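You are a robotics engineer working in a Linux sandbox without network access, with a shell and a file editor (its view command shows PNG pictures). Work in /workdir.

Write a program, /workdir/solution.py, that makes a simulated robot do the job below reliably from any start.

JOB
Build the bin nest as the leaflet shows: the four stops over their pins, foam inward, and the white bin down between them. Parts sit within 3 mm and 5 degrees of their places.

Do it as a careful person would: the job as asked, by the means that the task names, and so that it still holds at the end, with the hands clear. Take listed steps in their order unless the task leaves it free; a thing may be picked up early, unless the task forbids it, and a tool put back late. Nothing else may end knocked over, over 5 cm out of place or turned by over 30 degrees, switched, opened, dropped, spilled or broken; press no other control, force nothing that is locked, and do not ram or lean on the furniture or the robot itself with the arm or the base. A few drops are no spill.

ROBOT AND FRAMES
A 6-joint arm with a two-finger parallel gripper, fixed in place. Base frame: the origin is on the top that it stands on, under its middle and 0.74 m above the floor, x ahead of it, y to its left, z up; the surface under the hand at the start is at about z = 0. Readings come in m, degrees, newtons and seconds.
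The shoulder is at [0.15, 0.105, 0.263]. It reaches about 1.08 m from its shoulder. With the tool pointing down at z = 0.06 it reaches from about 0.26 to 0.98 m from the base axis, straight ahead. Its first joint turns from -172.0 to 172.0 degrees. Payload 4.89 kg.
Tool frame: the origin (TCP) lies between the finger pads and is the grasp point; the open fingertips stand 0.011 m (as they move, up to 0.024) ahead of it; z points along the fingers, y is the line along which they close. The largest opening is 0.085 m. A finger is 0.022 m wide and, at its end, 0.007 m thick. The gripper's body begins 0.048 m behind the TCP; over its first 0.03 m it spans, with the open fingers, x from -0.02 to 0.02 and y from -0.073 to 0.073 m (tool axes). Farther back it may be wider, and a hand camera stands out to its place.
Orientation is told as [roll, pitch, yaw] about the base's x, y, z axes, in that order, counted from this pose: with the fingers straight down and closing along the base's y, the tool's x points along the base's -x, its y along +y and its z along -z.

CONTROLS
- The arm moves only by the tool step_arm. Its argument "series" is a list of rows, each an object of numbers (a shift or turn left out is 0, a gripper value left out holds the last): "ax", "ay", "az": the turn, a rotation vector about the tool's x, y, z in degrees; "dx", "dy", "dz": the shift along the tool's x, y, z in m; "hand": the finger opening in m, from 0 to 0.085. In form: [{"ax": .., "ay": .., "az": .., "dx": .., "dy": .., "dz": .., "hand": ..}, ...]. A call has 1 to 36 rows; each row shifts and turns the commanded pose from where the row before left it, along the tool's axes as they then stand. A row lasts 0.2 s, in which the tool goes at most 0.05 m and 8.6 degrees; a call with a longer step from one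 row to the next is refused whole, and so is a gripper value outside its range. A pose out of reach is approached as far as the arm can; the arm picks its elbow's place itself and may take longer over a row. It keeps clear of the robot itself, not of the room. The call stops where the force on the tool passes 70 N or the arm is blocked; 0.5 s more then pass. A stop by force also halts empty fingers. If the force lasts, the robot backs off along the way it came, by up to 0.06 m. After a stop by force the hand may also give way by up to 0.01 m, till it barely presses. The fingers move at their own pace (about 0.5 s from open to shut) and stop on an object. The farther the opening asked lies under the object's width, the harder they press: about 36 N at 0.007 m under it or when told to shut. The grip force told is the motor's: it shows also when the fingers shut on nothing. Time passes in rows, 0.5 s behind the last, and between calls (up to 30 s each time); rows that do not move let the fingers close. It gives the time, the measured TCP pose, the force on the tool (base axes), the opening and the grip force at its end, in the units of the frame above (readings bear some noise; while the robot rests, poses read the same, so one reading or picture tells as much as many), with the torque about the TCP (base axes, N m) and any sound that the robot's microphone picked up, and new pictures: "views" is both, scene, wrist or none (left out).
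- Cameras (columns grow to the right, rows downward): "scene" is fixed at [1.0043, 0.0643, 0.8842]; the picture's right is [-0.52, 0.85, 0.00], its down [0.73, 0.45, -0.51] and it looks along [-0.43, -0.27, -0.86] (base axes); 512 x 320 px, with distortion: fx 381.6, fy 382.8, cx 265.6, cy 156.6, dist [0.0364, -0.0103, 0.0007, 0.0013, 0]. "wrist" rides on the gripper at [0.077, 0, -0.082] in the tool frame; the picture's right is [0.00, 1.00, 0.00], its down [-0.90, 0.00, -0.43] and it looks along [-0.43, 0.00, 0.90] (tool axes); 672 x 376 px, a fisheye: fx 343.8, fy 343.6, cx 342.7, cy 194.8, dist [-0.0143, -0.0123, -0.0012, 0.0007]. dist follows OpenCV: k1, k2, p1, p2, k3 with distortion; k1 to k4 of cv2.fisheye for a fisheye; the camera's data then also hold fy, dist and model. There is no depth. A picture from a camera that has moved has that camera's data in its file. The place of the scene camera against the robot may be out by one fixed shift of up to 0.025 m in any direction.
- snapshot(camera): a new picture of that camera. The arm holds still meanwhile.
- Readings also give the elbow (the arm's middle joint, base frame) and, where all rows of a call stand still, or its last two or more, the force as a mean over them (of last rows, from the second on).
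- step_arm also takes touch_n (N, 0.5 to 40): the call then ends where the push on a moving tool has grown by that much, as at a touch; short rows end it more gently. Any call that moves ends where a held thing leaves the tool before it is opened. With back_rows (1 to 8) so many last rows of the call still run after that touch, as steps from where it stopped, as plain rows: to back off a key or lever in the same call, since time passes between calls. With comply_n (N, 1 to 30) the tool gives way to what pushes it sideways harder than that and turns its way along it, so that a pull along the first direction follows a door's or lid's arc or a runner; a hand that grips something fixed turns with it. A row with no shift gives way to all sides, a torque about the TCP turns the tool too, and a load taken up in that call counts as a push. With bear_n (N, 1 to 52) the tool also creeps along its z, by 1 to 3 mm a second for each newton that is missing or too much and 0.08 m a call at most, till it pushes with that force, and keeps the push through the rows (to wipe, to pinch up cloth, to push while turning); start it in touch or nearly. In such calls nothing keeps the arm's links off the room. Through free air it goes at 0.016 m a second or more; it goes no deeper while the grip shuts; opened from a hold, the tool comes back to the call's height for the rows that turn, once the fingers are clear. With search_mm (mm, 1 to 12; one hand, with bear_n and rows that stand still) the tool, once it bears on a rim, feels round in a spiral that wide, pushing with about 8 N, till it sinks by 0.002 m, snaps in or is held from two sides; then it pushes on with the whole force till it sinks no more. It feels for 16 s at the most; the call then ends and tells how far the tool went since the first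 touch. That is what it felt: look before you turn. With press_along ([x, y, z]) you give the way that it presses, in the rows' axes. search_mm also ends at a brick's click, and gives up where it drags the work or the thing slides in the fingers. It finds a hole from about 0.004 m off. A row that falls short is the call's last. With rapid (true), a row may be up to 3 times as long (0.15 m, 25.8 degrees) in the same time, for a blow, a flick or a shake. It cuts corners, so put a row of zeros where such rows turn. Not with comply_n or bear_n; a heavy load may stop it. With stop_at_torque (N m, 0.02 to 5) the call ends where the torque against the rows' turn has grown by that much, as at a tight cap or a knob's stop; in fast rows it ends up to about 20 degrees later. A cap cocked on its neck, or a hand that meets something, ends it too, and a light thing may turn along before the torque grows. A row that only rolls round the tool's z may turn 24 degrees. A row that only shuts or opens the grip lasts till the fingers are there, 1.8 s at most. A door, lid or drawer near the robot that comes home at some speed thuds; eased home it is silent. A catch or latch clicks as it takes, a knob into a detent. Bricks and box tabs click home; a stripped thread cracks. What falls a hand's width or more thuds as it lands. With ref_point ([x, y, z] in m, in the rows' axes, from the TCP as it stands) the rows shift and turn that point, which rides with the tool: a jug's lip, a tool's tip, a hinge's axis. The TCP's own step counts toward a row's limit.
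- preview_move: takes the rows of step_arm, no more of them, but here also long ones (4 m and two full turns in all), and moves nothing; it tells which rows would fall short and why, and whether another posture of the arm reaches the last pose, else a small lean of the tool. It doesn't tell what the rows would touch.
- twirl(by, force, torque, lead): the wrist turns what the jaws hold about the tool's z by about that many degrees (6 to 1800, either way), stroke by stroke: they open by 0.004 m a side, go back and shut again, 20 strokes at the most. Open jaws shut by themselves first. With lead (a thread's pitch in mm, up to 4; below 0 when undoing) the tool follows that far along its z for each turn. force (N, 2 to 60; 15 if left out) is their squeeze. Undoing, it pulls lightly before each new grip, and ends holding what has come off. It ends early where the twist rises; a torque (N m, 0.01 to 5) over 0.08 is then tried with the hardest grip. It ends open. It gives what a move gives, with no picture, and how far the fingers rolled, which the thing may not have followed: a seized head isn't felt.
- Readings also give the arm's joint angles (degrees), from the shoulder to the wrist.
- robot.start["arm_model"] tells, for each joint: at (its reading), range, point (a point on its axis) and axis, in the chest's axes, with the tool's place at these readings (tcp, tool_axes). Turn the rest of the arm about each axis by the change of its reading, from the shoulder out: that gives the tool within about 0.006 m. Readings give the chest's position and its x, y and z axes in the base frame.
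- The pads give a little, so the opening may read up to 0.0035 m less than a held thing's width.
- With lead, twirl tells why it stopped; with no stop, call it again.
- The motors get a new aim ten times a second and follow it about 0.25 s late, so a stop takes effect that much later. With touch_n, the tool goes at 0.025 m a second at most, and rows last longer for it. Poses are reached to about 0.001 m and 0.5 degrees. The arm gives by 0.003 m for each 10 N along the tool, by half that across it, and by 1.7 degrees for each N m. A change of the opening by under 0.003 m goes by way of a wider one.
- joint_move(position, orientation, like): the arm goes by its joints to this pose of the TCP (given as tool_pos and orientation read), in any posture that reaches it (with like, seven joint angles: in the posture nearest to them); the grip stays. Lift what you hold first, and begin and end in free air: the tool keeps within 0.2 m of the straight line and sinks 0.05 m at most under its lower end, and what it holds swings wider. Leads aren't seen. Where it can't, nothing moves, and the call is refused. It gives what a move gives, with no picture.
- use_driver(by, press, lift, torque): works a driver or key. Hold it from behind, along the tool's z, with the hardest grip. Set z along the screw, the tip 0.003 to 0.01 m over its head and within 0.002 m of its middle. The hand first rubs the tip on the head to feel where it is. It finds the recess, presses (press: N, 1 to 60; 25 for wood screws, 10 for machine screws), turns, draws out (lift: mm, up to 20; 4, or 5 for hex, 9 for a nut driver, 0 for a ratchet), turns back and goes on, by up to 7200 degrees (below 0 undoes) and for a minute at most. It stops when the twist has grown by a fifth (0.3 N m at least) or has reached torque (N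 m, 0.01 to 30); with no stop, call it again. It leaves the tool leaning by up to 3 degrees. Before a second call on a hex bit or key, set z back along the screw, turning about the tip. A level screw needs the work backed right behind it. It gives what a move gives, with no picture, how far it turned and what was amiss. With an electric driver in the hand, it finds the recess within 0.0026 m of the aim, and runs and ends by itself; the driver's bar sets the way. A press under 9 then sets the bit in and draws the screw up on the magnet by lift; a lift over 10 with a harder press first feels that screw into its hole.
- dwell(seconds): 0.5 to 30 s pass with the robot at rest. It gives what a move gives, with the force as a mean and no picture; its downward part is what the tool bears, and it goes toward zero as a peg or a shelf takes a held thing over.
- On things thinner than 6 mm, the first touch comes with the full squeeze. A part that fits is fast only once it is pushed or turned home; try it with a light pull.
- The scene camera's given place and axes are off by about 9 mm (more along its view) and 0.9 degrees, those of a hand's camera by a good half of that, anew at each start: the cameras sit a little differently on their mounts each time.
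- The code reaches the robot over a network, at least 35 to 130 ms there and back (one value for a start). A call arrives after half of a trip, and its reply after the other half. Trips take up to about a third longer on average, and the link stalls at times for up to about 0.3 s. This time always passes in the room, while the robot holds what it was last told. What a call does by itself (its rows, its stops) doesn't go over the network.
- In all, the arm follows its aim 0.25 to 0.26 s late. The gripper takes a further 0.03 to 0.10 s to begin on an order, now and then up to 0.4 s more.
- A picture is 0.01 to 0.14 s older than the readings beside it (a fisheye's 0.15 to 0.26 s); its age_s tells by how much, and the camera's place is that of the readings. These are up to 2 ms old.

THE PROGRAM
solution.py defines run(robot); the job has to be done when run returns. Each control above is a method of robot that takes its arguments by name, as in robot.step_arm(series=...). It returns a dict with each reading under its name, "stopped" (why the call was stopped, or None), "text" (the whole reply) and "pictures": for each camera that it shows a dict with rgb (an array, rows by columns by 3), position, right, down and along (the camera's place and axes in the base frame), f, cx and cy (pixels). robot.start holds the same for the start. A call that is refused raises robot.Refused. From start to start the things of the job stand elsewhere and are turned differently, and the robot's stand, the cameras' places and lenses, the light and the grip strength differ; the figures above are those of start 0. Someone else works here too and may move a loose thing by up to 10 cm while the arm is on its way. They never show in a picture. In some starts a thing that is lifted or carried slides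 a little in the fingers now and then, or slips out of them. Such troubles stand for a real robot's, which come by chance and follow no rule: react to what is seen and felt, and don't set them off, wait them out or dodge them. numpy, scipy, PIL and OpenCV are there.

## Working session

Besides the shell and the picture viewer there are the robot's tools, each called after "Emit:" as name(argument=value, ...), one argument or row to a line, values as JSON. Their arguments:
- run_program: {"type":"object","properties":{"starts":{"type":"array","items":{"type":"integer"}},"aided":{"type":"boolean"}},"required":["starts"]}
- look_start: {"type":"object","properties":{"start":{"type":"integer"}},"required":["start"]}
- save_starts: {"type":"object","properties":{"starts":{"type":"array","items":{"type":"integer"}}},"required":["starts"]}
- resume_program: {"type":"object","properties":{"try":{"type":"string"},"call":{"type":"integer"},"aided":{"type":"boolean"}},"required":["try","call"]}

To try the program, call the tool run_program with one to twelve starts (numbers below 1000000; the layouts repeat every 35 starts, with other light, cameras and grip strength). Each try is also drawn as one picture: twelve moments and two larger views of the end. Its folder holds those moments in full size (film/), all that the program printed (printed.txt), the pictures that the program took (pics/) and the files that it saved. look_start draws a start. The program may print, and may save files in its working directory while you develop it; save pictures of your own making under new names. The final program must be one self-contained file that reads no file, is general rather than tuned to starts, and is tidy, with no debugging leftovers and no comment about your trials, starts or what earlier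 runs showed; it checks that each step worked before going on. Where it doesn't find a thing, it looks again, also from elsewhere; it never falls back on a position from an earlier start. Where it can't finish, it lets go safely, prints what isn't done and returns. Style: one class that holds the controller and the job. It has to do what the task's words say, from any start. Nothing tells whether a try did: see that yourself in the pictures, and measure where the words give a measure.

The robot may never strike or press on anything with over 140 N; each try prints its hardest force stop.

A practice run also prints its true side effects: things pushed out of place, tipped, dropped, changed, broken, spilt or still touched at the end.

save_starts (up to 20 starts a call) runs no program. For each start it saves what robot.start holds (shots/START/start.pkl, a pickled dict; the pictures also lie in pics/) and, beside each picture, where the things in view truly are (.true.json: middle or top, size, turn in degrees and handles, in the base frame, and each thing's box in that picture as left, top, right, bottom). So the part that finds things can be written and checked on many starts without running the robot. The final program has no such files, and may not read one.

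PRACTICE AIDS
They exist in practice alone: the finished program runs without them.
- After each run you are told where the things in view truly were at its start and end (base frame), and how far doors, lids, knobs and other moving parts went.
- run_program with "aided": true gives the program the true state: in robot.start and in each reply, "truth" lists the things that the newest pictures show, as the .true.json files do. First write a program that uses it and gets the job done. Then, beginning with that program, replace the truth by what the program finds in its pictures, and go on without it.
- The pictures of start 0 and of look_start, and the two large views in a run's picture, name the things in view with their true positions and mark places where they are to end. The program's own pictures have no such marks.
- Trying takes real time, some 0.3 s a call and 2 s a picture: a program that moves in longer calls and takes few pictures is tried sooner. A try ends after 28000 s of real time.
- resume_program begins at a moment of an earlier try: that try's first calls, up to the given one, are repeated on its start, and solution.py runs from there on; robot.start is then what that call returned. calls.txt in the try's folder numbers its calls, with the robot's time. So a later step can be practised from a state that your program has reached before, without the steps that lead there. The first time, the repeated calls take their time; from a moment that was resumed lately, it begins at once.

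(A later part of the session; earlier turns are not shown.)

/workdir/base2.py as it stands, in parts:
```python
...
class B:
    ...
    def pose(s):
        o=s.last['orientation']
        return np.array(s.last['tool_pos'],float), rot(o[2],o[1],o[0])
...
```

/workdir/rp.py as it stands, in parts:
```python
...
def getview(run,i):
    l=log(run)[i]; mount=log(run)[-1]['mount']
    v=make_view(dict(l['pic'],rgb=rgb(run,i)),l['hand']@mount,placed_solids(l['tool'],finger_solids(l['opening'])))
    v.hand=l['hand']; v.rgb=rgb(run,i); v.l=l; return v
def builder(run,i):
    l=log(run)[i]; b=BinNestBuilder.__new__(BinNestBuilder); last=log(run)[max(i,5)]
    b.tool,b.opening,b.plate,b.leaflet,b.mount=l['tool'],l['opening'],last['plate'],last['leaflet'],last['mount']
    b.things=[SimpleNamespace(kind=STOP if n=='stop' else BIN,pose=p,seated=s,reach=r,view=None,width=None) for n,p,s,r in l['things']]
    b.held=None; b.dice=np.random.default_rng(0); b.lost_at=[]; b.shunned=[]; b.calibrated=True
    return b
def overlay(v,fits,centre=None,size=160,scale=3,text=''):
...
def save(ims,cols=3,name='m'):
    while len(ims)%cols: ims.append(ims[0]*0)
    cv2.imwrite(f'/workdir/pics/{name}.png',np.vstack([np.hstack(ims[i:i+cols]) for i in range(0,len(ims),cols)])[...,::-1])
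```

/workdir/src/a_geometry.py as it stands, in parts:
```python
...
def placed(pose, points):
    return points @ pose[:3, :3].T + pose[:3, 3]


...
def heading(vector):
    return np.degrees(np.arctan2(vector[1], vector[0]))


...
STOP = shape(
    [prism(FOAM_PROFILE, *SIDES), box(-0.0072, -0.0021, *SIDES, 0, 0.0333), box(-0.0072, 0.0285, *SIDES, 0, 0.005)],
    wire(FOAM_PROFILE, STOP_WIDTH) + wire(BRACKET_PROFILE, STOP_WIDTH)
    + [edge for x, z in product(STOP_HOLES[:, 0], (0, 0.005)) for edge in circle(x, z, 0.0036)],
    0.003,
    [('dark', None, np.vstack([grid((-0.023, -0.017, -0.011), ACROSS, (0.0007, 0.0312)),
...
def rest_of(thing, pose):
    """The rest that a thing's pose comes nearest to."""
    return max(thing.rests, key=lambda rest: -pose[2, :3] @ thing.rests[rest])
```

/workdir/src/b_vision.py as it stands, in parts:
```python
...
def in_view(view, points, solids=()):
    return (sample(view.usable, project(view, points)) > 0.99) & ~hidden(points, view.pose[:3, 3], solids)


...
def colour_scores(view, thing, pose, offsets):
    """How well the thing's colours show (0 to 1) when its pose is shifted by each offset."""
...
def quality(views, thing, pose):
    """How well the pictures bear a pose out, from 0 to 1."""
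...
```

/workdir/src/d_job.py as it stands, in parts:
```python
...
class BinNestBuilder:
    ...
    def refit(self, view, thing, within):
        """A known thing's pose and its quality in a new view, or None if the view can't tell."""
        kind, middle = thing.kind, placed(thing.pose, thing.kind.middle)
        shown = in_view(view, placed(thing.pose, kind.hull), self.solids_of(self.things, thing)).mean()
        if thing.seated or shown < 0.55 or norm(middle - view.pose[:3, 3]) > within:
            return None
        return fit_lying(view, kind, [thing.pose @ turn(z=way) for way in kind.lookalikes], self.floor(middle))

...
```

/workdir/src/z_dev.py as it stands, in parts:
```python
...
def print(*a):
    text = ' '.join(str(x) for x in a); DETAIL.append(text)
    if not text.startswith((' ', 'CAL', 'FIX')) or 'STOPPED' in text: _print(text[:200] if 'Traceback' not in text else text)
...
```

```bash
cd /workdir && cat src/z_dev.py x_edge.py x_p.py rp.py ed.py; ls runs/020_start31 | head -20; cut -c1-220 runs/020_start31/detail.txt | tail -70
```

```text
# ================= development logging only
import pickle, time, traceback, functools
LOG = []
_print = print
DETAIL = []
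def print(*a):
    text = ' '.join(str(x) for x in a); DETAIL.append(text)
    if not text.startswith((' ', 'CAL', 'FIX')) or 'STOPPED' in text: _print(text[:200] if 'Traceback' not in text else text)
def _p(T):
    return '(%.4f %.4f %.4f yaw %.1f tilt %.1f)' % (*T[:3, 3], heading(T[:3, 0]), np.degrees(np.arccos(min(1, abs(T[2, 2])))))
def _true(self, kind, pose):
    c = placed(pose, np.array([0, 0, 0.017 if kind is STOP else 0.033]))
    ts = [t for t in (getattr(self, 'truth', None) or []) if kind.name in t['name']]
    if not ts: return ''
    t = min(ts, key=lambda t: norm(c - t['centre']))
    e = (c - t['centre']) * 1000
    sym = 360 if kind is STOP else 180
    return 'ERR %.1f %.1f %.1f yaw %.1f (true tilt %s)' % (*e, (heading(pose[:3, 0]) - t['yaw'] + sym / 2) % sym - sym / 2, t.get('tilt'))
def _wrap(name, after=None, before=None):
    f = getattr(BinNestBuilder, name)
    def g(self, *a, **k):
        if before: before(self, *a, **k)
        t = time.process_time(); r = f(self, *a, **k); self.dt = time.process_time() - t
        if after: after(self, r, *a, **k)
        return r
    setattr(BinNestBuilder, name, g)
def _read(self, r, reply):
    self.reply = reply; self.calls = getattr(self, 'calls', -1) + 1
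    if reply.get('pictures'): self.truth = reply.get('truth')
    if reply.get('stopped') and 'as much as was asked' not in reply['stopped']: print('   STOPPED', self.calls, reply['stopped'], reply['contact_force'])
def _pic(self, view):
    view.n = len(LOG)
    LOG.append(dict(call=self.calls, pic=self.reply['pictures']['wrist'], tool=self.tool, opening=self.opening, truth=self.truth, hand=view.hand, mount=self.mount,
                    plate=self.plate, leaflet=self.leaflet, held=self.held and self.held.kind.name, in_hand=self.in_hand,
                    things=[(t.kind.name, t.pose, t.seated, t.reach) for t in self.things]))
    print(' pic %d call %d t=%.0f tool %s' % (view.n, self.calls, self.reply['time_s'], _p(self.tool)))
def _add(self, r, kind, pose, score, view, instead_of=None):
    ok = self.things and self.things[-1].pose is pose
    keep, self.truth = self.truth, LOG[view.n]['truth']
    print('    %s %s pic %d q%.2f d%.2f %s %s %s %s' % ('add' if ok else 'rej', kind.name, view.n, score, norm(pose[:3, 3] - view.pose[:3, 3]), rest_of(kind, pose), _p(pose), 'SEATED' if ok and self.things[-1].seated else '', _true(self, kind, pose)))
    self.truth = keep
_wrap('read', _read); _wrap('picture', _pic); _wrap('add', _add)
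_wrap('plan', lambda self, p, thing: print('  plan cost %.0f grip %.0f w%.4f back %.4f open %.3f tool %s roll %.0f -> %s entry %.3f [%.1fs]' % (p.cost, p.grip.cost, p.grip.width, p.grip.back, p.opening, _p(p.tool), posture(p.tool).roll, _p(p.target), p.entry, self.dt)))
_wrap('measure_fixtures', lambda self, r: print('FIX plate', _p(self.plate), '%.2f' % heading(self.plate[:3, 0]), 'leaflet', _p(self.leaflet), 'mount', (self.mount[:3, 3] * 1000).round(2), turn_of(self.mount).round(2)))
_wrap('grasp', lambda self, r, *a: print('  grasped call %d opening %.4f' % (self.calls, self.opening)))
_wrap('release', lambda self, r: print('  released call %d' % self.calls))
def _settle(self, r, goal, tol, point=np.zeros(3)):
    if tol < 0.001: print('  settle %d calls miss %s ang %.2f' % (self.calls - self.c0, ((placed(self.tool, point) - placed(goal, point)) * 1000).round(2), gap(self.tool, goal)[1]))
_wrap('settle', _settle, lambda self, *a: setattr(self, 'c0', self.calls))
def _follow(self, r, poses, opening=None, touch=None):
    if touch and (r or self.held): print('  TOUCH' if r else '  NOTOUCH', 'call', self.calls, 'off', ((self.tool - poses[-1])[:3, 3] * 1000).round(1), self.reply['contact_force'])
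_wrap('follow', _follow)
_fit_held, _calibrate, _fit_plate = fit_held, calibrate, fit_plate
def fit_plate(views, pose, *a):
    p, q = _fit_plate(views, pose, *a)
    print('    plate n%d q%.2f %s change %.1f mm %.2f' % (len(views), q, _p(p), gap(p, pose)[0] * 1000, gap(p, pose)[1]))
    return p, q
def fit_held(view, thing, tool, in_hand):
    new, score = _fit_held(view, thing, tool, in_hand)
    print('    held q%.2f moved %s turn %s %s' % (score, ((placed(new, thing.key) - placed(in_hand, thing.key)) * 1000).round(2), turn_of(new @ inv(in_hand)).round(1), _true(CUR[0], thing, tool @ new)))
    return new, score
def calibrate(views, mount, plate):
    m, p, n = _calibrate(views, mount, plate)
    print('CAL ok', n, 'change %.2f mm' % (gap(m, mount)[0] * 1000))
    return m, p, n
CUR = []
def run(robot):
    b = BinNestBuilder(robot); CUR[:] = [b]; LOG.clear(); DETAIL.clear(); t = time.process_time()
    try:
        globals().get('prelude', lambda b: None)(b)
        b.build()
    except Exception:
        print(traceback.format_exc())
    print('END calls %d pics %d t=%.0f cpu %.0f' % (b.calls, len(LOG), b.reply['time_s'], time.process_time() - t))
    for l in LOG: l['pic'] = {k: v for k, v in l['pic'].items() if k != 'rgb'}
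    pickle.dump(LOG, open('log.pkl', 'wb')); open('detail.txt', 'w').write('\n'.join(DETAIL) + '\n')
def prelude(b):
    rng = np.random.default_rng(int(b.robot.start['pictures']['scene']['rgb'].sum()) + SALT)
    orig = b.set_down
    left = [N_STOP]
    def set_down(target, entry):
        k = b.held.kind
        if not entry or k is BIN or not left[0] or rng.random() > 0.7:
            return orig(target, entry)
        left[0] -= 1
        for _ in range(500):
            if rng.random() < 0.7:
                pts = along_edges(rectangle(0.27, 0.25, 0), 0.01)[0]; xy = pts[rng.integers(len(pts))][:2] + rng.normal(0, 0.004, 2)
            else:
                xy = placed(SEATS[rng.integers(4)], np.array([0.01, 0, 0]))[:2] + rng.normal(0, 0.01, 2)
            rot = turn(y=rng.uniform(-65, 65)) @ turn(x=rng.normal(0, 15))
            pose = b.plate @ shift(*xy) @ turn(z=rng.uniform(0, 360)) @ rot
            pose = shift(z=0.052 - placed(pose, k.hull)[:, 2].min()) @ pose
            goal = pose @ inv(b.in_hand)
            if tilt(goal) < 70 and b.is_free(goal, b.grip_width + 0.02, b.obstacles(0.004, b.held)): break
        b.travel(goal)
        thing, b.held = b.held, None
        b.step([{'hand': b.grip_width + 0.02}] + [{'dx': 0.0}] * 4)
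        b.lose(thing)
        raise RuntimeError('TEST DROP %s at call %d %s' % (k.name, b.calls, _p(inv(b.plate) @ pose)))
    b.set_down = set_down
SALT, N_STOP = 0, 6
PATIENCE = 24
import pickle,json,time,sys,glob,os
exec(''.join(open(f).read() for f in sorted(glob.glob('/workdir/src/[a-d]_*.py'))))
_L={}
def log(run):
    if run not in _L: _L[run]=pickle.load(open(f'/workdir/runs/{run}/log.pkl','rb'))
    return _L[run]
def rgb(run,i):
    fs=sorted(glob.glob(f'/workdir/runs/{run}/pics/*_wrist.png'),key=lambda f:int(os.path.basename(f).split('_')[0]))[-len(log(run)):]
    return cv2.imread(fs[i])[...,::-1].copy()
def getview(run,i):
    l=log(run)[i]; mount=log(run)[-1]['mount']
    v=make_view(dict(l['pic'],rgb=rgb(run,i)),l['hand']@mount,placed_solids(l['tool'],finger_solids(l['opening'])))
    v.hand=l['hand']; v.rgb=rgb(run,i); v.l=l; return v
def builder(run,i):
    l=log(run)[i]; b=BinNestBuilder.__new__(BinNestBuilder); last=log(run)[max(i,5)]
    b.tool,b.opening,b.plate,b.leaflet,b.mount=l['tool'],l['opening'],last['plate'],last['leaflet'],last['mount']
    b.things=[SimpleNamespace(kind=STOP if n=='stop' else BIN,pose=p,seated=s,reach=r,view=None,width=None) for n,p,s,r in l['things']]
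    b.held=None; b.dice=np.random.default_rng(0); b.lost_at=[]; b.shunned=[]; b.calibrated=True
    return b
def overlay(v,fits,centre=None,size=160,scale=3,text=''):
    im=cv2.resize(v.rgb,None,fx=scale,fy=scale,interpolation=cv2.INTER_CUBIC)
    im=(255*(im/255.)**0.75).astype(np.uint8)
    cs,_=cv2.findContours(cv2.resize(v.usable,None,fx=scale,fy=scale,interpolation=0).astype(np.uint8),cv2.RETR_LIST,1); cv2.drawContours(im,cs,-1,(0,0,255),1)
    for kind,pose in fits:
        _,px,_,nr=trace(v,kind,pose)
        if not len(px): continue
        off,st=edge_offsets(v,px,nr,2.5); g=st*np.exp(-(off/1.2)**2)
        for p,s in zip(px,g): cv2.circle(im,tuple(np.round((p+.5)*scale-.5).astype(int).tolist()),1,(int(255*(1-s)),int(255*s),0),-1)
    if centre is not None:
        c=np.clip(np.round(project(v,np.array(centre))).astype(int)-size//2,0,[672-size,376-size])*scale
        im=im[c[1]:c[1]+size*scale,c[0]:c[0]+size*scale]
    return cv2.putText(im.copy(),text,(5,18),0,.55,(255,255,0),1)
def save(ims,cols=3,name='m'):
    while len(ims)%cols: ims.append(ims[0]*0)
    cv2.imwrite(f'/workdir/pics/{name}.png',np.vstack([np.hstack(ims[i:i+cols]) for i in range(0,len(ims),cols)])[...,::-1])
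def edit(p,pairs):
    s=open(p).read()
    for pr in pairs:
        if len(pr)==2:
            old,new=pr
            assert s.count(old)==1,(s.count(old),old)
            s=s.replace(old,new)
        else:
            a,b,new=pr
            assert s.count(a)==1,(s.count(a),a)
            i=s.index(a); j=s.index(b,i); s=s[:i]+new+s[j:]
    open(p,'w').write(s)
calls.txt
detail.txt
film
film.png
log.pkl
pics
printed.txt
solution.py
Setback: the hand finds no way to take the stop.
 pic 24 call 117 t=328 tool (0.4963 -0.0342 0.1352 yaw -149.7 tilt 0.2)
    add stop pic 24 q0.71 d0.21 right side (0.5014 -0.0567 0.0143 yaw -120.0 tilt 90.0)  ERR -0.3 0.8 -0.7 yaw 0.0 (true tilt 90)
    add stop pic 24 q0.69 d0.23 right side (0.5348 -0.0270 0.0143 yaw -125.8 tilt 89.9)  ERR 0.0 -0.1 -0.7 yaw 0.2 (true tilt 90)
    rej stop pic 24 q0.23 d0.23 left side (0.5304 -0.0216 0.0141 yaw 143.8 tilt 90.0)  ERR -0.7 -18.4 -0.9 yaw -90.2 (true tilt 90)
Setback: the hand finds no way to take the stop.
 pic 25 call 119 t=336 tool (0.4966 -0.0323 0.1346 yaw 179.9 tilt 0.1)
    add stop pic 25 q0.74 d0.22 right side (0.5016 -0.0572 0.0143 yaw -120.2 tilt 89.7)  ERR -0.1 0.4 -0.6 yaw -0.2 (true tilt 90)
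    add stop pic 25 q0.67 d0.23 right side (0.5350 -0.0274 0.0144 yaw -126.1 tilt 90.0)  ERR 0.3 -0.4 -0.6 yaw -0.1 (true tilt 90)
    rej stop pic 25 q0.32 d0.22 left side (0.4990 -0.0475 0.0142 yaw 150.1 tilt 89.7)  ERR 3.6 -13.2 -0.7 yaw -89.9 (true tilt 90)
    rej stop pic 25 q0.25 d0.22 left side (0.4958 -0.0909 0.0140 yaw -42.8 tilt 89.4)  ERR 20.4 -29.4 -0.9 yaw 77.2 (true tilt 90)
Setback: the hand finds no way to take the stop.
Setback: the hand finds no way to take the stop.
 pic 26 call 121 t=347 tool (0.4967 -0.0337 0.1344 yaw 150.0 tilt 0.1)
    add stop pic 26 q0.75 d0.30 upright (0.3110 -0.1683 0.0004 yaw -73.1 tilt 1.0)  ERR -0.1 0.0 0.4 yaw 0.9 (true tilt 1)
    add stop pic 26 q0.72 d0.22 right side (0.5017 -0.0570 0.0141 yaw -120.2 tilt 89.8)  ERR -0.0 0.5 -0.8 yaw -0.2 (true tilt 90)
    add stop pic 26 q0.70 d0.23 right side (0.5349 -0.0273 0.0144 yaw -126.1 tilt 89.9)  ERR 0.2 -0.3 -0.5 yaw -0.1 (true tilt 90)
    rej stop pic 26 q0.42 d0.22 left side (0.4977 -0.0478 0.0153 yaw 149.7 tilt 85.8)  ERR 2.2 -13.4 1.6 yaw -90.3 (true tilt 90)
    rej stop pic 26 q0.21 d0.23 left side (0.5159 -0.0566 0.0140 yaw 56.8 tilt 89.8)  ERR 14.7 1.7 -1.1 yaw 176.8 (true tilt 90)
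Setback: the hand finds no way to take the stop.
Setback: the hand finds no way to take the stop.
 pic 27 call 123 t=360 tool (0.5328 -0.0043 0.1339 yaw 135.2 tilt 0.3)
    add stop pic 27 q0.77 d0.23 right side (0.5015 -0.0574 0.0140 yaw -120.3 tilt 89.4)  ERR -0.2 0.2 -0.8 yaw -0.3 (true tilt 90)
    add stop pic 27 q0.71 d0.22 right side (0.5350 -0.0276 0.0141 yaw -126.0 tilt 89.6)  ERR 0.2 -0.7 -0.7 yaw 0.0 (true tilt 90)
Setback: the hand finds no way to take the stop.
 pic 28 call 125 t=367 tool (0.5335 -0.0038 0.1349 yaw 134.7 tilt 0.2)
    add stop pic 28 q0.77 d0.23 right side (0.5013 -0.0573 0.0140 yaw -120.4 tilt 89.5)  ERR -0.4 0.2 -0.9 yaw -0.4 (true tilt 90)
    add stop pic 28 q0.75 d0.22 right side (0.5347 -0.0276 0.0141 yaw -126.0 tilt 89.6)  ERR -0.1 -0.6 -0.7 yaw -0.0 (true tilt 90)
    rej stop pic 28 q0.26 d0.23 left side (0.4986 -0.0477 0.0143 yaw 149.4 tilt 89.6)  ERR 2.9 -13.3 -0.6 yaw -90.6 (true tilt 90)
Setback: the hand finds no way to take the stop.
 pic 29 call 127 t=374 tool (0.5327 -0.0031 0.1348 yaw 135.2 tilt 0.2)
    add stop pic 29 q0.77 d0.23 right side (0.5015 -0.0573 0.0140 yaw -120.4 tilt 89.4)  ERR -0.1 0.3 -0.9 yaw -0.4 (true tilt 90)
    add stop pic 29 q0.72 d0.22 right side (0.5350 -0.0276 0.0142 yaw -126.0 tilt 89.7)  ERR 0.2 -0.6 -0.7 yaw 0.0 (true tilt 90)
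    rej stop pic 29 q0.24 d0.23 left side (0.4998 -0.0492 0.0141 yaw 146.0 tilt 89.8)  ERR 3.3 -14.2 -0.9 yaw -94.0 (true tilt 90)
Setback: the hand finds no way to take the stop.
Setback: the hand finds no way to take the stop.
 pic 30 call 129 t=386 tool (0.5320 -0.0034 0.1347 yaw 105.0 tilt 0.3)
    add stop pic 30 q0.70 d0.24 right side (0.5013 -0.0571 0.0141 yaw -120.1 tilt 89.5)  ERR -0.4 0.4 -0.7 yaw -0.1 (true tilt 90)
    add stop pic 30 q0.76 d0.23 right side (0.5347 -0.0275 0.0140 yaw -126.1 tilt 89.5)  ERR -0.0 -0.5 -0.9 yaw -0.1 (true tilt 90)
    rej stop pic 30 q0.27 d0.22 left side (0.5329 -0.0173 0.0143 yaw 144.8 tilt 89.8)  ERR 2.1 -14.2 -0.7 yaw -89.2 (true tilt 90)
    rej stop pic 30 q0.23 d0.22 foam (0.5030 -0.0523 0.0287 yaw -42.2 tilt 89.9)  ERR 12.4 -19.9 13.6 yaw 77.8 (true tilt 90)
Setback: the hand finds no way to take the stop.
Setback: the hand finds no way to take the stop.
 pic 31 call 131 t=398 tool (0.4965 -0.0346 0.1342 yaw 105.1 tilt 0.3)
    add stop pic 31 q0.78 d0.22 right side (0.5013 -0.0573 0.0140 yaw -120.3 tilt 89.4)  ERR -0.4 0.3 -0.8 yaw -0.3 (true tilt 90)
    add stop pic 31 q0.70 d0.22 right side (0.5347 -0.0275 0.0143 yaw -126.1 tilt 89.7)  ERR -0.1 -0.5 -0.7 yaw -0.1 (true tilt 90)
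    rej stop pic 31 q0.30 d0.22 left side (0.5331 -0.0176 0.0142 yaw 144.4 tilt 89.8)  ERR 2.2 -14.5 -0.8 yaw -89.6 (true tilt 90)
    rej stop pic 31 q0.26 d0.22 left side (0.4986 -0.0477 0.0142 yaw 149.3 tilt 89.4)  ERR 2.9 -13.4 -0.6 yaw -90.7 (true tilt 90)
Setback: the hand finds no way to take the stop.
 pic 32 call 133 t=408 tool (0.4957 -0.0345 0.1340 yaw 74.9 tilt 0.2)
    add stop pic 32 q0.70 d0.22 right side (0.5014 -0.0572 0.0142 yaw -119.8 tilt 89.8)  ERR -0.3 0.2 -0.8 yaw 0.2 (true tilt 90)
    add stop pic 32 q0.68 d0.21 right side (0.5348 -0.0278 0.0140 yaw -126.4 tilt 89.4)  ERR 0.2 -0.7 -0.8 yaw -0.4 (true tilt 90)
    rej stop pic 32 q0.39 d0.21 left side (0.5310 -0.0202 0.0125 yaw 143.6 tilt 78.8)  ERR 0.2 -16.7 0.8 yaw -90.4 (true tilt 90)
Setback: the hand finds no way to take the stop.
Setback: the hand finds no way to take the stop.
 pic 33 call 135 t=418 tool (0.5336 -0.0042 0.1333 yaw 59.9 tilt 0.3)
    add stop pic 33 q0.79 d0.24 right side (0.5011 -0.0573 0.0140 yaw -120.5 tilt 89.4)  ERR -0.6 0.4 -0.9 yaw -0.5 (true tilt 90)
    add stop pic 33 q0.71 d0.22 right side (0.5349 -0.0276 0.0143 yaw -125.6 tilt 89.5)  ERR 0.0 -0.8 -0.9 yaw 0.4 (true tilt 90)
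    rej stop pic 33 q0.44 d0.39 top (0.2981 -0.1565 0.0340 yaw -161.1 tilt 6.6)  ERR -14.7 10.8 0.1 yaw -87.1 (true tilt 1)
Setback: the hand finds no way to take the stop.
 pic 34 call 137 t=426 tool (0.5317 -0.0037 0.1346 yaw 45.2 tilt 0.3)
    add stop pic 34 q0.70 d0.24 right side (0.5012 -0.0573 0.0142 yaw -120.2 tilt 89.9)  ERR -0.5 0.2 -0.8 yaw -0.2 (true tilt 90)
    add stop pic 34 q0.76 d0.22 right side (0.5346 -0.0276 0.0143 yaw -125.9 tilt 89.7)  ERR -0.1 -0.7 -0.8 yaw 0.1 (true tilt 90)
Setback: the hand finds no way to take the stop.
 pic 35 call 139 t=433 tool (0.5321 -0.0038 0.1346 yaw 29.9 tilt 0.3)
    add stop pic 35 q0.74 d0.24 right side (0.5014 -0.0572 0.0143 yaw -119.8 tilt 89.5)  ERR -0.4 0.2 -0.9 yaw 0.2 (true tilt 90)
    add stop pic 35 q0.69 d0.22 right side (0.5346 -0.0276 0.0142 yaw -125.7 tilt 89.5)  ERR -0.2 -0.6 -0.9 yaw 0.3 (true tilt 90)
Setback: the hand finds no way to take the stop.
Not done: only 1 of the four stops are on their pins and the bin is not in the nest.
END calls 139 pics 36 t=433 cpu 163
```

```bash
cd /workdir && cat > v20.py <<'EOF'
from rp import *
v=getview('020_start31',27)
b=builder('020_start31',28)
print(b.plate[:3,3], heading(b.plate[:3,0]), b.leaflet[:3,3])
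for t in b.things: print(t.kind.name, t.seated, (inv(b.plate)@t.pose)[:3,3].round(4), rest_of(t.kind,t.pose))
save([overlay(v,[(t.kind,t.pose) for t in b.things],scale=2)],cols=1)
EOF
python3 v20.py; cut -c1-200 runs/020_start30/detail.txt | grep -v "^    rej\|^ pic" | tail -90
```

```text
[ 0.59364316 -0.18398292  0.        ] 135.01443083703805 [0.79641519 0.04186828 0.        ]
bin False [-0.2899 -0.0768 -0.0006] upright
stop True [ 0.0001 -0.0899  0.0125] upright
stop False [0.211  0.1887 0.0004] upright
stop False [ 0.1546 -0.0244  0.014 ] right side
stop False [ 0.152  -0.0691  0.0141] right side
  released call 164
    add bin pic 39 q0.82 d0.38 upright (0.2929 -0.2568 -0.0001 yaw -149.8 tilt 0.3)  ERR 0.7 0.3 -0.1 yaw 0.2 (true tilt 0)
    plate n1 q0.81 (0.5504 -0.1901 0.0000 yaw 0.1 tilt 0.0) change 0.3 mm 0.07
    add stop pic 39 q0.67 d0.28 upright (0.5502 -0.1007 0.0125 yaw 90.3 tilt 1.1) SEATED ERR 0.3 0.0 0.5 yaw 0.3 (true tilt 1)
    add stop pic 39 q0.70 d0.28 upright (0.4573 -0.1904 0.0124 yaw 180.0 tilt 0.8) SEATED ERR 0.6 -0.4 0.4 yaw -0.0 (true tilt 1)
    add stop pic 39 q0.69 d0.30 upright (0.4533 -0.0946 0.0123 yaw 120.7 tilt 0.8)  ERR 0.4 0.2 0.3 yaw 0.7 (true tilt 1)
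    add stop pic 39 q0.70 d0.25 foam (0.5866 -0.1046 0.0405 yaw -109.3 tilt 89.9)  ERR -0.2 -0.5 -0.5 yaw -136.3 (true tilt 90)
  plan cost 254 grip 0 w0.0284 back 0.0115 open 0.054 tool (0.6101 -0.0972 0.0376 yaw -162.3 tilt 52.4) roll -20 -> (0.6213 -0.1037 0.0120 yaw 160.0 tilt 0.0) entry 0.000 [4.6s]
    add stop pic 40 q0.71 d0.29 upright (0.4539 -0.0945 0.0122 yaw 119.7 tilt 1.1)  ERR 1.1 0.2 0.2 yaw -0.3 (true tilt 1)
    add stop pic 40 q0.63 d0.18 foam (0.5868 -0.1045 0.0409 yaw 19.2 tilt 89.3)  ERR 0.0 -0.4 -0.3 yaw -7.8 (true tilt 90)
  plan cost 254 grip 0 w0.0284 back 0.0115 open 0.054 tool (0.6102 -0.0971 0.0376 yaw -162.4 tilt 53.2) roll -20 -> (0.6213 -0.1037 0.0120 yaw 160.0 tilt 0.0) entry 0.000 [4.6s]
  grasped call 175 opening 0.0287
    held q0.34 moved [ 0.54  0.   -0.87] turn [ 0.3 -0.4 -0.1] ERR 1.5 0.6 1.4 yaw 25.1 (true tilt 90)
    held q0.32 moved [ 0.54  0.05 -0.25] turn [0.  0.4 0. ] ERR -0.4 0.7 -0.1 yaw -0.0 (true tilt 1)
  NOTOUCH call 179 off [ 1.1  0.8 -0.5] [-0.9, -0.9, 0.1]
  TOUCH call 180 off [0.9 0.5 5. ] [-0.4, -0.4, 0.6]
  released call 182
    plate n1 q0.82 (0.5500 -0.1900 0.0000 yaw 0.1 tilt 0.0) change 0.2 mm 0.05
    add stop pic 43 q0.67 d0.28 upright (0.5502 -0.1006 0.0126 yaw 90.2 tilt 1.1) SEATED ERR 0.2 0.1 0.6 yaw 0.2 (true tilt 1)
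    add stop pic 43 q0.73 d0.28 upright (0.4572 -0.1905 0.0125 yaw 180.0 tilt 1.0) SEATED ERR 0.5 -0.5 0.5 yaw -0.0 (true tilt 1)
    add stop pic 43 q0.77 d0.29 upright (0.6222 -0.1033 0.0122 yaw 160.2 tilt 0.9)  ERR -0.5 -0.4 0.2 yaw 0.2 (true tilt 1)
  plan cost 7 grip 0 w0.0284 back 0.0115 open 0.054 tool (0.6320 -0.1069 0.0390 yaw 160.2 tilt 0.9) roll -4 -> (0.6436 -0.1899 0.0120 yaw 0.0 tilt 0.0) entry 0.012 [0.1s]
    add stop pic 44 q0.72 d0.19 upright (0.6224 -0.1033 0.0124 yaw 159.7 tilt 1.0)  ERR -0.3 -0.3 0.4 yaw -0.3 (true tilt 1)
  plan cost 7 grip 0 w0.0284 back 0.0115 open 0.054 tool (0.6322 -0.1068 0.0392 yaw 159.7 tilt 1.0) roll -3 -> (0.6436 -0.1899 0.0120 yaw 0.0 tilt 0.0) entry 0.012 [0.2s]
  grasped call 192 opening 0.0289
Setback: TEST DROP stop at call 194 (-0.0682 0.1212 0.0733 yaw 148.9 tilt 45.5).
    plate n1 q0.83 (0.5504 -0.1900 0.0000 yaw 0.0 tilt 0.0) change 0.3 mm 0.01
    add stop pic 45 q0.66 d0.28 upright (0.5505 -0.1007 0.0126 yaw 90.2 tilt 1.1) SEATED ERR 0.5 -0.0 0.6 yaw 0.2 (true tilt 1)
    add stop pic 45 q0.73 d0.28 upright (0.4575 -0.1905 0.0125 yaw -179.9 tilt 1.0) SEATED ERR 0.8 -0.6 0.5 yaw 0.1 (true tilt 1)
    add stop pic 45 q0.66 d0.32 upright (0.4845 -0.0407 0.0047 yaw 130.0 tilt 11.6)  ERR -0.3 0.8 -1.6 yaw -1.0 (true tilt 12)
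  plan cost 10 grip 0 w0.0284 back 0.0115 open 0.054 tool (0.4592 -0.1036 0.0391 yaw 119.7 tilt 1.1) roll 27 -> (0.6436 -0.1899 0.0120 yaw 0.0 tilt 0.0) entry 0.012 [0.2s]
    add bin pic 46 q0.63 d0.32 upright (0.2925 -0.2564 -0.0002 yaw -150.0 tilt 0.2)  ERR 0.4 0.6 -0.2 yaw 0.0 (true tilt 0)
    add stop pic 46 q0.70 d0.19 upright (0.4531 -0.0944 0.0124 yaw 120.4 tilt 1.1)  ERR 0.3 0.3 0.4 yaw 0.4 (true tilt 1)
    add stop pic 46 q0.76 d0.19 upright (0.4846 -0.0418 0.0063 yaw 131.2 tilt 11.9)  ERR -0.2 -0.3 -0.1 yaw 0.2 (true tilt 12)
  plan cost 9 grip 0 w0.0284 back 0.0115 open 0.054 tool (0.4585 -0.1034 0.0392 yaw 120.4 tilt 1.1) roll 26 -> (0.6436 -0.1899 0.0120 yaw 0.0 tilt 0.0) entry 0.012 [0.2s]
  grasped call 205 opening 0.0287
Setback: TEST DROP stop at call 207 (-0.0962 0.0044 0.0569 yaw 5.1 tilt 10.0).
    plate n1 q0.81 (0.5501 -0.1901 0.0000 yaw 0.1 tilt 0.0) change 0.2 mm 0.04
    add stop pic 47 q0.68 d0.28 upright (0.5502 -0.1005 0.0125 yaw 90.0 tilt 1.1) SEATED ERR 0.2 0.1 0.5 yaw 0.0 (true tilt 1)
    add stop pic 47 q0.76 d0.28 upright (0.4572 -0.1904 0.0124 yaw 179.9 tilt 0.8) SEATED ERR 0.4 -0.4 0.4 yaw -0.1 (true tilt 1)
    add stop pic 47 q0.68 d0.31 upright (0.4848 -0.0414 0.0060 yaw 129.9 tilt 11.2)  ERR -0.3 -0.1 -0.3 yaw -1.1 (true tilt 12)
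    add bin pic 48 q0.84 d0.34 upright (0.2923 -0.2565 0.0002 yaw -150.0 tilt 0.2)  ERR 0.2 0.4 0.2 yaw 0.0 (true tilt 0)
    add stop pic 48 q0.69 d0.27 ends (0.3296 -0.1501 0.0229 yaw 171.0 tilt 43.0)  ERR 1.0 -1.1 -0.5 yaw 0.0 (true tilt 137)
  plan cost 249 grip 10 w0.0284 back 0.0165 open 0.041 tool (0.3482 -0.1502 0.0346 yaw -5.5 tilt 10.6) roll 141 -> (0.4499 -0.1202 0.0459 yaw -140.0 tilt 6.5) entry 0.000 [5.2s]
    add bin pic 49 q0.76 d0.26 upright (0.2921 -0.2567 0.0007 yaw -150.1 tilt 0.2)  ERR 0.0 0.4 0.7 yaw -0.1 (true tilt 0)
    add stop pic 49 q0.64 d0.19 ends (0.3289 -0.1499 0.0229 yaw 171.3 tilt 43.3)  ERR 0.4 -0.7 -0.4 yaw 0.3 (true tilt 137)
  plan cost 246 grip 10 w0.0284 back 0.0165 open 0.041 tool (0.3474 -0.1499 0.0348 yaw -4.9 tilt 10.3) roll 140 -> (0.4499 -0.1202 0.0459 yaw -140.0 tilt 6.5) entry 0.000 [4.9s]
  grasped call 222 opening 0.0292
    held q0.68 moved [1.92 0.15 4.83] turn [ 0.2 10.1 -0.4] ERR 2.5 -1.0 -4.4 yaw 4.6 (true tilt 138)
    held q0.56 moved [ 0.19  0.05 -0.21] turn [ 0.1  0.2 -0.1] ERR -2.7 -2.4 -4.1 yaw 0.2 (true tilt 162)
Setback: the stop does not go down into its place.
    held q0.55 moved [ 0.03  0.02 -0.05] turn [ 0. -0. -0.] ERR -2.6 -2.3 -4.1 yaw 0.2 (true tilt 162)
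    held q0.63 moved [0.01 0.06 0.16] turn [-0.  0. -0.] ERR 1.5 -0.2 -4.6 yaw 0.3 (true tilt 149)
  TOUCH call 229 off [ 0.1 -0.2 50.7] [-0.5, 0.0, -0.2]
  released call 231
    plate n1 q0.84 (0.5501 -0.1903 0.0000 yaw 0.1 tilt 0.0) change 0.5 mm 0.05
    add stop pic 54 q0.72 d0.28 upright (0.5503 -0.1007 0.0126 yaw 90.0 tilt 1.2) SEATED ERR 0.3 -0.0 0.6 yaw 0.0 (true tilt 1)
    add stop pic 54 q0.76 d0.28 upright (0.4572 -0.1905 0.0125 yaw -179.9 tilt 1.0) SEATED ERR 0.5 -0.5 0.5 yaw 0.1 (true tilt 1)
    add bin pic 55 q0.82 d0.28 upright (0.2919 -0.2566 0.0005 yaw -150.0 tilt 0.2)  ERR -0.2 0.4 0.5 yaw -0.0 (true tilt 0)
    add stop pic 55 q0.66 d0.23 ends (0.3244 -0.1485 0.0229 yaw 170.1 tilt 43.1)  ERR -0.1 -0.3 -0.5 yaw -0.9 (true tilt 137)
  plan cost 287 grip 40 w0.0284 back 0.0165 open 0.041 tool (0.3451 -0.1492 0.0345 yaw 170.6 tilt 13.4) roll -33 -> (0.5352 -0.1844 0.0459 yaw 160.0 tilt 6.5) entry 0.000 [6.2s]
    add bin pic 56 q0.81 d0.24 upright (0.2921 -0.2565 0.0000 yaw -149.9 tilt 0.2)  ERR 0.0 0.5 0.0 yaw 0.1 (true tilt 0)
    add stop pic 56 q0.65 d0.18 ends (0.3247 -0.1486 0.0230 yaw 171.0 tilt 42.6)  ERR 0.0 -0.4 -0.5 yaw -0.0 (true tilt 137)
  plan cost 283 grip 40 w0.0284 back 0.0165 open 0.041 tool (0.3455 -0.1490 0.0344 yaw 170.9 tilt 14.1) roll -33 -> (0.5352 -0.1844 0.0459 yaw 160.0 tilt 6.5) entry 0.000 [6.3s]
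  grasped call 245 opening 0.0288
    held q0.76 moved [ 0.56  0.06 -2.56] turn [ 0.3 -0.5  0. ] ERR 0.8 0.4 0.3 yaw 0.2 (true tilt 136)
    held q0.69 moved [-0.09 -0.05  0.49] turn [ 0.  -0.7  0.1] ERR 0.4 0.3 -0.4 yaw 0.2 (true tilt 174)
  NOTOUCH call 249 off [ 0. -1. -1.] [0.7, -0.6, -0.5]
  TOUCH call 250 off [ 0.8 -0.5  4.5] [-0.1, -0.1, 1.0]
  released call 252
    plate n1 q0.83 (0.5502 -0.1902 0.0000 yaw 0.0 tilt 0.0) change 0.3 mm 0.02
    add stop pic 59 q0.66 d0.31 upright (0.4849 -0.0421 0.0073 yaw 130.3 tilt 11.1)  ERR -0.1 -0.8 1.0 yaw -0.7 (true tilt 12)
    add stop pic 59 q0.65 d0.28 upright (0.5503 -0.1008 0.0126 yaw 90.1 tilt 1.2) SEATED ERR 0.4 -0.1 0.6 yaw 0.1 (true tilt 1)
    add stop pic 59 q0.74 d0.28 upright (0.4574 -0.1906 0.0125 yaw -179.9 tilt 0.9) SEATED ERR 0.6 -0.7 0.5 yaw 0.1 (true tilt 1)
    add stop pic 59 q0.81 d0.23 top (0.5362 -0.1854 0.0460 yaw 159.8 tilt 6.5)  ERR 0.4 -0.7 -0.9 yaw -0.2 (true tilt 172)
  plan cost 246 grip 0 w0.0284 back 0.0115 open 0.054 tool (0.5372 -0.1857 0.0385 yaw -20.1 tilt 38.5) roll 161 -> (0.5652 -0.1954 0.0406 yaw -20.0 tilt 90.0) entry 0.000 [8.0s]
    add stop pic 60 q0.76 d0.16 top (0.5361 -0.1850 0.0459 yaw 159.8 tilt 6.5)  ERR 0.3 -0.4 -1.0 yaw -0.2 (true tilt 172)
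  plan cost 241 grip 0 w0.0284 back 0.0115 open 0.054 tool (0.5371 -0.1854 0.0383 yaw -20.2 tilt 38.5) roll 161 -> (0.5652 -0.1954 0.0406 yaw -20.0 tilt 90.0) entry 0.000 [7.3s]
  grasped call 263 opening 0.0288
    held q0.68 moved [-1.23  0.24  0.11] turn [ 0.3  5.9 -0.2] ERR 1.1 -0.6 -1.1 yaw -0.1 (true tilt 172)
    held q0.66 moved [ 4.41 -0.19 -3.41] turn [-0.3 -9.8  0.1] ERR 2.1 -1.2 0.9 yaw 0.1 (true tilt 83)
  NOTOUCH call 267 off [ 0.1 -0.3 -0.1] [-0.2, 0.0, 0.1]
  TOUCH call 268 off [ 0.1 -0.9  5.7] [0.2, -1.1, 1.0]
  released call 270
    plate n1 q0.85 (0.5501 -0.1904 0.0000 yaw 0.1 tilt 0.0) change 0.5 mm 0.05
    add stop pic 63 q0.73 d0.28 upright (0.5503 -0.1007 0.0125 yaw 90.1 tilt 1.1) SEATED ERR 0.3 -0.0 0.5 yaw 0.1 (true tilt 1)
    add stop pic 63 q0.76 d0.28 upright (0.4572 -0.1906 0.0125 yaw 180.0 tilt 0.9) SEATED ERR 0.5 -0.6 0.5 yaw -0.0 (true tilt 1)
    add stop pic 63 q0.57 d0.24 foam (0.5646 -0.1959 0.0404 yaw -34.0 tilt 89.9)  ERR -0.4 -0.2 -0.5 yaw 170.0 (true tilt 90)
Not done: only 2 of the four stops are on their pins and the bin is not in the nest.
END calls 273 pics 64 t=862 cpu 349
```

View /workdir/pics/m.png

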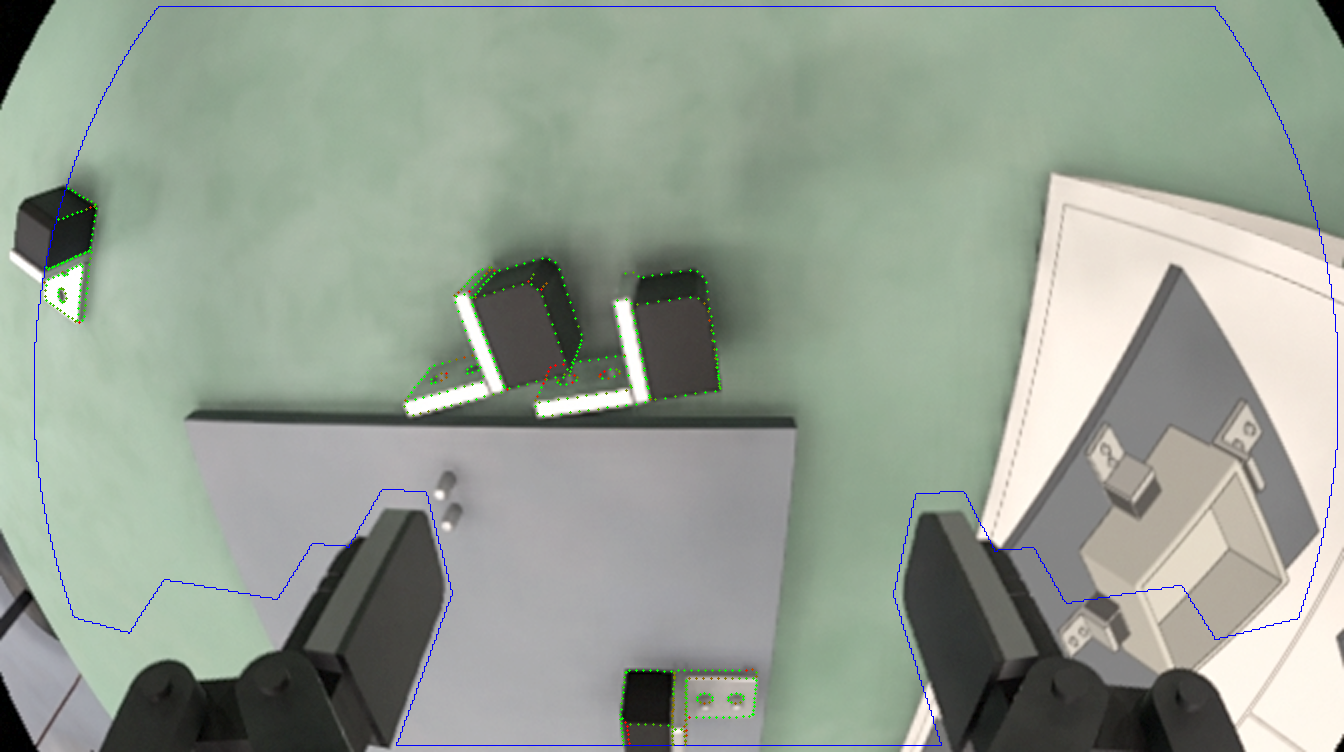

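```bash
cd /workdir && cut -c1-200 runs/020_start29/detail.txt | grep -v "^    rej" | grep -B22 -A8 "does not go" | head -60; grep -h Setback runs/020_start{25,28,29,30}/detail.txt | cut -c1-60 | grep -v TEST | sort | uniq -c; cut -c1-200 runs/020_start30/detail.txt | grep -B7 "not where it was" | head -70
```

```text
 pic 7 call 19 t=67 tool (0.7548 -0.3257 0.0960 yaw 142.3 tilt 0.5)
    add stop pic 7 q0.66 d0.19 upright (0.7464 -0.3203 0.0003 yaw 143.7 tilt 0.9)  ERR 0.6 -0.5 0.3 yaw -0.3 (true tilt 1)
    add stop pic 7 q0.67 d0.27 upright (0.8906 -0.2523 0.0003 yaw -88.5 tilt 1.4)  ERR 0.4 0.1 0.3 yaw -1.5 (true tilt 1)
    add stop pic 7 q0.62 d0.24 upright (0.7918 -0.1510 0.0004 yaw -150.9 tilt 0.8)  ERR 0.0 -1.0 0.4 yaw 0.1 (true tilt 1)
  plan cost 7 grip 0 w0.0284 back 0.0115 open 0.054 tool (0.7548 -0.3265 0.0271 yaw 143.7 tilt 0.9) roll 1 -> (0.5500 -0.2002 0.0120 yaw 90.0 tilt 0.0) entry 0.012 [0.2s]
  grasped call 24 opening 0.0293
Setback: TEST DROP stop at call 26 (0.0045 0.1234 0.0730 yaw 107.9 tilt 44.0).
 pic 8 call 30 t=88 tool (0.5619 -0.3303 0.1727 yaw 104.8 tilt 20.1)
    add bin pic 8 q0.69 d0.39 upright (0.2892 -0.3524 0.0001 yaw 160.1 tilt 0.4)  ERR 0.9 0.6 0.1 yaw 0.1 (true tilt 0)
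    plate n1 q0.86 (0.5500 -0.2899 0.0000 yaw 0.0 tilt 0.0) change 0.2 mm 0.02
 pic 9 call 32 t=109 tool (0.5614 -0.1748 0.1692 yaw 104.9 tilt 0.2)
    add bin pic 9 q0.70 d0.44 upright (0.2895 -0.3531 -0.0001 yaw 160.8 tilt 0.6)  ERR 1.3 0.1 -0.1 yaw 0.8 (true tilt 0)
    add stop pic 9 q0.77 d0.25 right side (0.6046 -0.1068 0.0145 yaw 57.8 tilt 76.9)  ERR 3.5 -0.9 3.3 yaw 1.8 (true tilt 90)
  plan cost 276 grip 40 w0.0265 back 0.0115 open 0.052 tool (0.6194 -0.1356 0.0254 yaw 147.7 tilt 47.1) roll 2 -> (0.6470 -0.1946 0.0120 yaw 60.0 tilt 0.0) entry 0.000 [3.8s]
 pic 10 call 35 t=136 tool (0.6620 -0.1681 0.0738 yaw 147.6 tilt 47.0)
    add stop pic 10 q0.77 d0.20 right side (0.6010 -0.1056 0.0141 yaw 55.8 tilt 89.9)  ERR 0.1 -0.2 -0.9 yaw -0.2 (true tilt 90)
  plan cost 316 grip 53 w0.0265 back 0.0180 open 0.040 tool (0.6208 -0.1376 0.0250 yaw 145.6 tilt 52.6) roll 3 -> (0.6470 -0.1946 0.0120 yaw 60.0 tilt 0.0) entry 0.000 [3.6s]
  grasped call 41 opening 0.0276
 pic 11 call 42 t=148 tool (0.6208 -0.1371 0.0435 yaw 145.8 tilt 52.4)
    held q0.70 moved [-0.69  0.13 -0.04] turn [-0.1 -0.6  0.2] ERR 0.6 0.2 -0.8 yaw -0.4 (true tilt 90)
 pic 12 call 44 t=155 tool (0.6301 -0.2019 0.0835 yaw 150.7 tilt 37.1)
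    held q0.69 moved [ 4.65 -0.11  2.87] turn [-0.1 23.3 -0. ] ERR 4.4 -2.5 -6.0 yaw -0.7 (true tilt 1)
Setback: the stop does not go down into its place.
 pic 13 call 45 t=157 tool (0.6301 -0.2019 0.0835 yaw 150.7 tilt 37.1)
    held q0.70 moved [-0.03  0.01  0.06] turn [-0.1  0.1  0. ] ERR 4.5 -2.6 -6.1 yaw -0.7 (true tilt 1)
   STOPPED 47 stopped in row 1: the held thing left the tool; the commanded pose is now the measured one [-0.1, -0.5, -0.9]
 pic 14 call 50 t=170 tool (0.5805 -0.3195 0.1713 yaw 134.9 tilt 20.0)
    add bin pic 14 q0.62 d0.39 upright (0.2889 -0.3525 -0.0000 yaw 159.9 tilt 0.2)  ERR 0.8 0.6 -0.0 yaw -0.1 (true tilt 0)
    plate n1 q0.81 (0.5502 -0.2900 0.0000 yaw 0.1 tilt 0.0) change 0.2 mm 0.08
    add stop pic 14 q0.73 d0.31 top (0.6564 -0.1289 0.0340 yaw 83.9 tilt 7.2)  ERR 0.6 0.2 -0.9 yaw -0.1 (true tilt 172)
  plan cost 40 grip 0 w0.0284 back 0.0115 open 0.041 tool (0.3277 -0.2261 0.0270 yaw -31.1 tilt 4.8) roll 151 -> (0.6434 -0.2901 0.0120 yaw -0.0 tilt 0.0) entry 0.012 [1.6s]
      1 Setback: the fingers did not get hold of the stop.
      2 Setback: the stop does not go down into its place.
      6 Setback: the stop is not where it was.
      4 Setback: the stop slipped out of the fingers.
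    add stop pic 26 q0.68 d0.28 upright (0.5503 -0.1006 0.0126 yaw 90.1 tilt 1.1) SEATED ERR 0.3 0.1 0.5 yaw 0.1 (true tilt 1)
    add stop pic 26 q0.72 d0.28 upright (0.4573 -0.1905 0.0124 yaw 180.0 tilt 0.7) SEATED ERR 0.5 -0.5 0.4 yaw -0.0 (true tilt 1)
    add stop pic 26 q0.70 d0.25 foam (0.5865 -0.1046 0.0405 yaw -94.3 tilt 89.9)  ERR -0.2 -0.5 -0.4 yaw -70.3 (true tilt 90)
  plan cost 271 grip 10 w0.0284 back 0.0165 open 0.054 tool (0.6109 -0.0969 0.0437 yaw -162.3 tilt 37.4) roll -27 -> (0.4532 -0.0944 0.0120 yaw 120.0 tilt 0.0) entry 0.000 [5.7s]
 pic 27 call 125 t=339 tool (0.6528 -0.0843 0.0992 yaw -162.4 tilt 37.4)
    rej stop pic 27 q0.32 d0.17 foam (0.6178 -0.1181 0.0413 yaw 22.9 tilt 89.6)  ERR 9.0 -3.1 0.2 yaw 46.9 (true tilt 90)
    rej stop pic 27 q0.10 d0.19 ends (0.6756 -0.0794 0.0231 yaw 179.1 tilt 42.7)  ERR -37.8 -21.6 -18.4 yaw -14.9 (true tilt 90)
Setback: the stop is not where it was.
 pic 28 call 129 t=367 tool (0.5877 -0.0914 0.1689 yaw 149.9 tilt 0.1)
    add stop pic 28 q0.64 d0.29 foam (0.7085 -0.0620 0.0285 yaw -143.0 tilt 89.7)  ERR -0.1 0.4 -0.4 yaw 23.0 (true tilt 90)
    add stop pic 28 q0.44 d0.23 foam (0.5975 -0.1010 0.0424 yaw -163.0 tilt 76.4)  ERR -21.3 -7.0 -2.6 yaw -139.0 (true tilt 90)
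 pic 29 call 131 t=388 tool (0.5878 -0.1058 0.1413 yaw 149.9 tilt 0.1)
    rej stop pic 29 q0.40 d0.19 foam (0.5970 -0.0998 0.0497 yaw -164.9 tilt 72.7)  ERR -21.5 -5.6 3.6 yaw -140.9 (true tilt 90)
Setback: the stop is not where it was.
--
 pic 31 call 135 t=430 tool (0.6017 -0.0992 0.1454 yaw -150.1 tilt 0.0)
    add stop pic 31 q0.54 d0.27 foam (0.7088 -0.0619 0.0285 yaw 173.7 tilt 89.6)  ERR 0.3 0.2 -0.4 yaw -20.3 (true tilt 90)
    add stop pic 31 q0.57 d0.20 foam (0.5869 -0.1044 0.0405 yaw 59.7 tilt 89.8)  ERR 0.0 0.1 -0.5 yaw 83.7 (true tilt 90)
  plan cost 271 grip 10 w0.0284 back 0.0165 open 0.054 tool (0.6111 -0.0961 0.0435 yaw -161.3 tilt 37.7) roll -28 -> (0.6350 -0.0922 0.0120 yaw 100.0 tilt 0.0) entry 0.000 [5.0s]
 pic 32 call 138 t=441 tool (0.6504 -0.0823 0.0970 yaw -161.1 tilt 37.6)
    rej stop pic 32 q0.19 d0.18 ends (0.5914 -0.1035 0.0347 yaw -163.5 tilt 43.5)  ERR -0.4 -1.1 -18.6 yaw -139.5 (true tilt 90)
    rej stop pic 32 q0.12 d0.20 ends (0.7207 -0.0575 0.0230 yaw 9.1 tilt 42.8)  ERR -15.7 -1.4 -18.5 yaw 175.1 (true tilt 90)
Setback: the stop is not where it was.
 pic 33 call 142 t=449 tool (0.5869 -0.1001 0.1700 yaw 180.0 tilt 0.2)
    add stop pic 33 q0.43 d0.22 foam (0.5815 -0.1047 0.0426 yaw 26.2 tilt 80.3)  ERR -5.3 -1.5 -1.3 yaw 50.2 (true tilt 90)
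 pic 34 call 144 t=468 tool (0.5942 -0.1012 0.1423 yaw -165.2 tilt 0.1)
    add stop pic 34 q0.58 d0.28 foam (0.7087 -0.0622 0.0285 yaw 149.6 tilt 89.7)  ERR 0.2 -0.3 -0.4 yaw -44.4 (true tilt 90)
Setback: the stop is not where it was.
```

```bash
cd /workdir && cat > v20.py <<'EOF'
from rp import *
run='020_start30'
ims=[]
for i in (26,27,28,29,32,33):
    v=getview(run,i)
    b=builder(run,27)
    t=[t for t in b.things if t.kind is STOP and not t.seated and norm(t.pose[:2,3]-[.5865,-.1046])<.01][0]
    fit=b.refit(v,t,0.45)
    print(i, fit and fit[1], quality([v],STOP,t.pose), colour_scores(v,STOP,t.pose,np.zeros((1,3))), in_view(v,placed(t.pose,STOP.hull)).mean())
    ims.append(overlay(v,[(STOP,t.pose)],centre=t.pose[:3,3],text=str(i)))
save(ims)
EOF
python3 v20.py
```

```text
26 0.703040488527581 0.7011147800640705 [0.9477211] 1.0
27 0.445486717779442 0.40990068013164466 [0.7250979] 1.0
28 0.6941331216722634 0.6689332947781199 [0.94260347] 1.0
29 0.7300994340903959 0.7145587376280407 [0.9555921] 1.0
32 0.3732002233405986 0.3780487551421033 [0.63805574] 1.0
33 0.5368336682167982 0.5328625998055356 [0.74290174] 1.0
```

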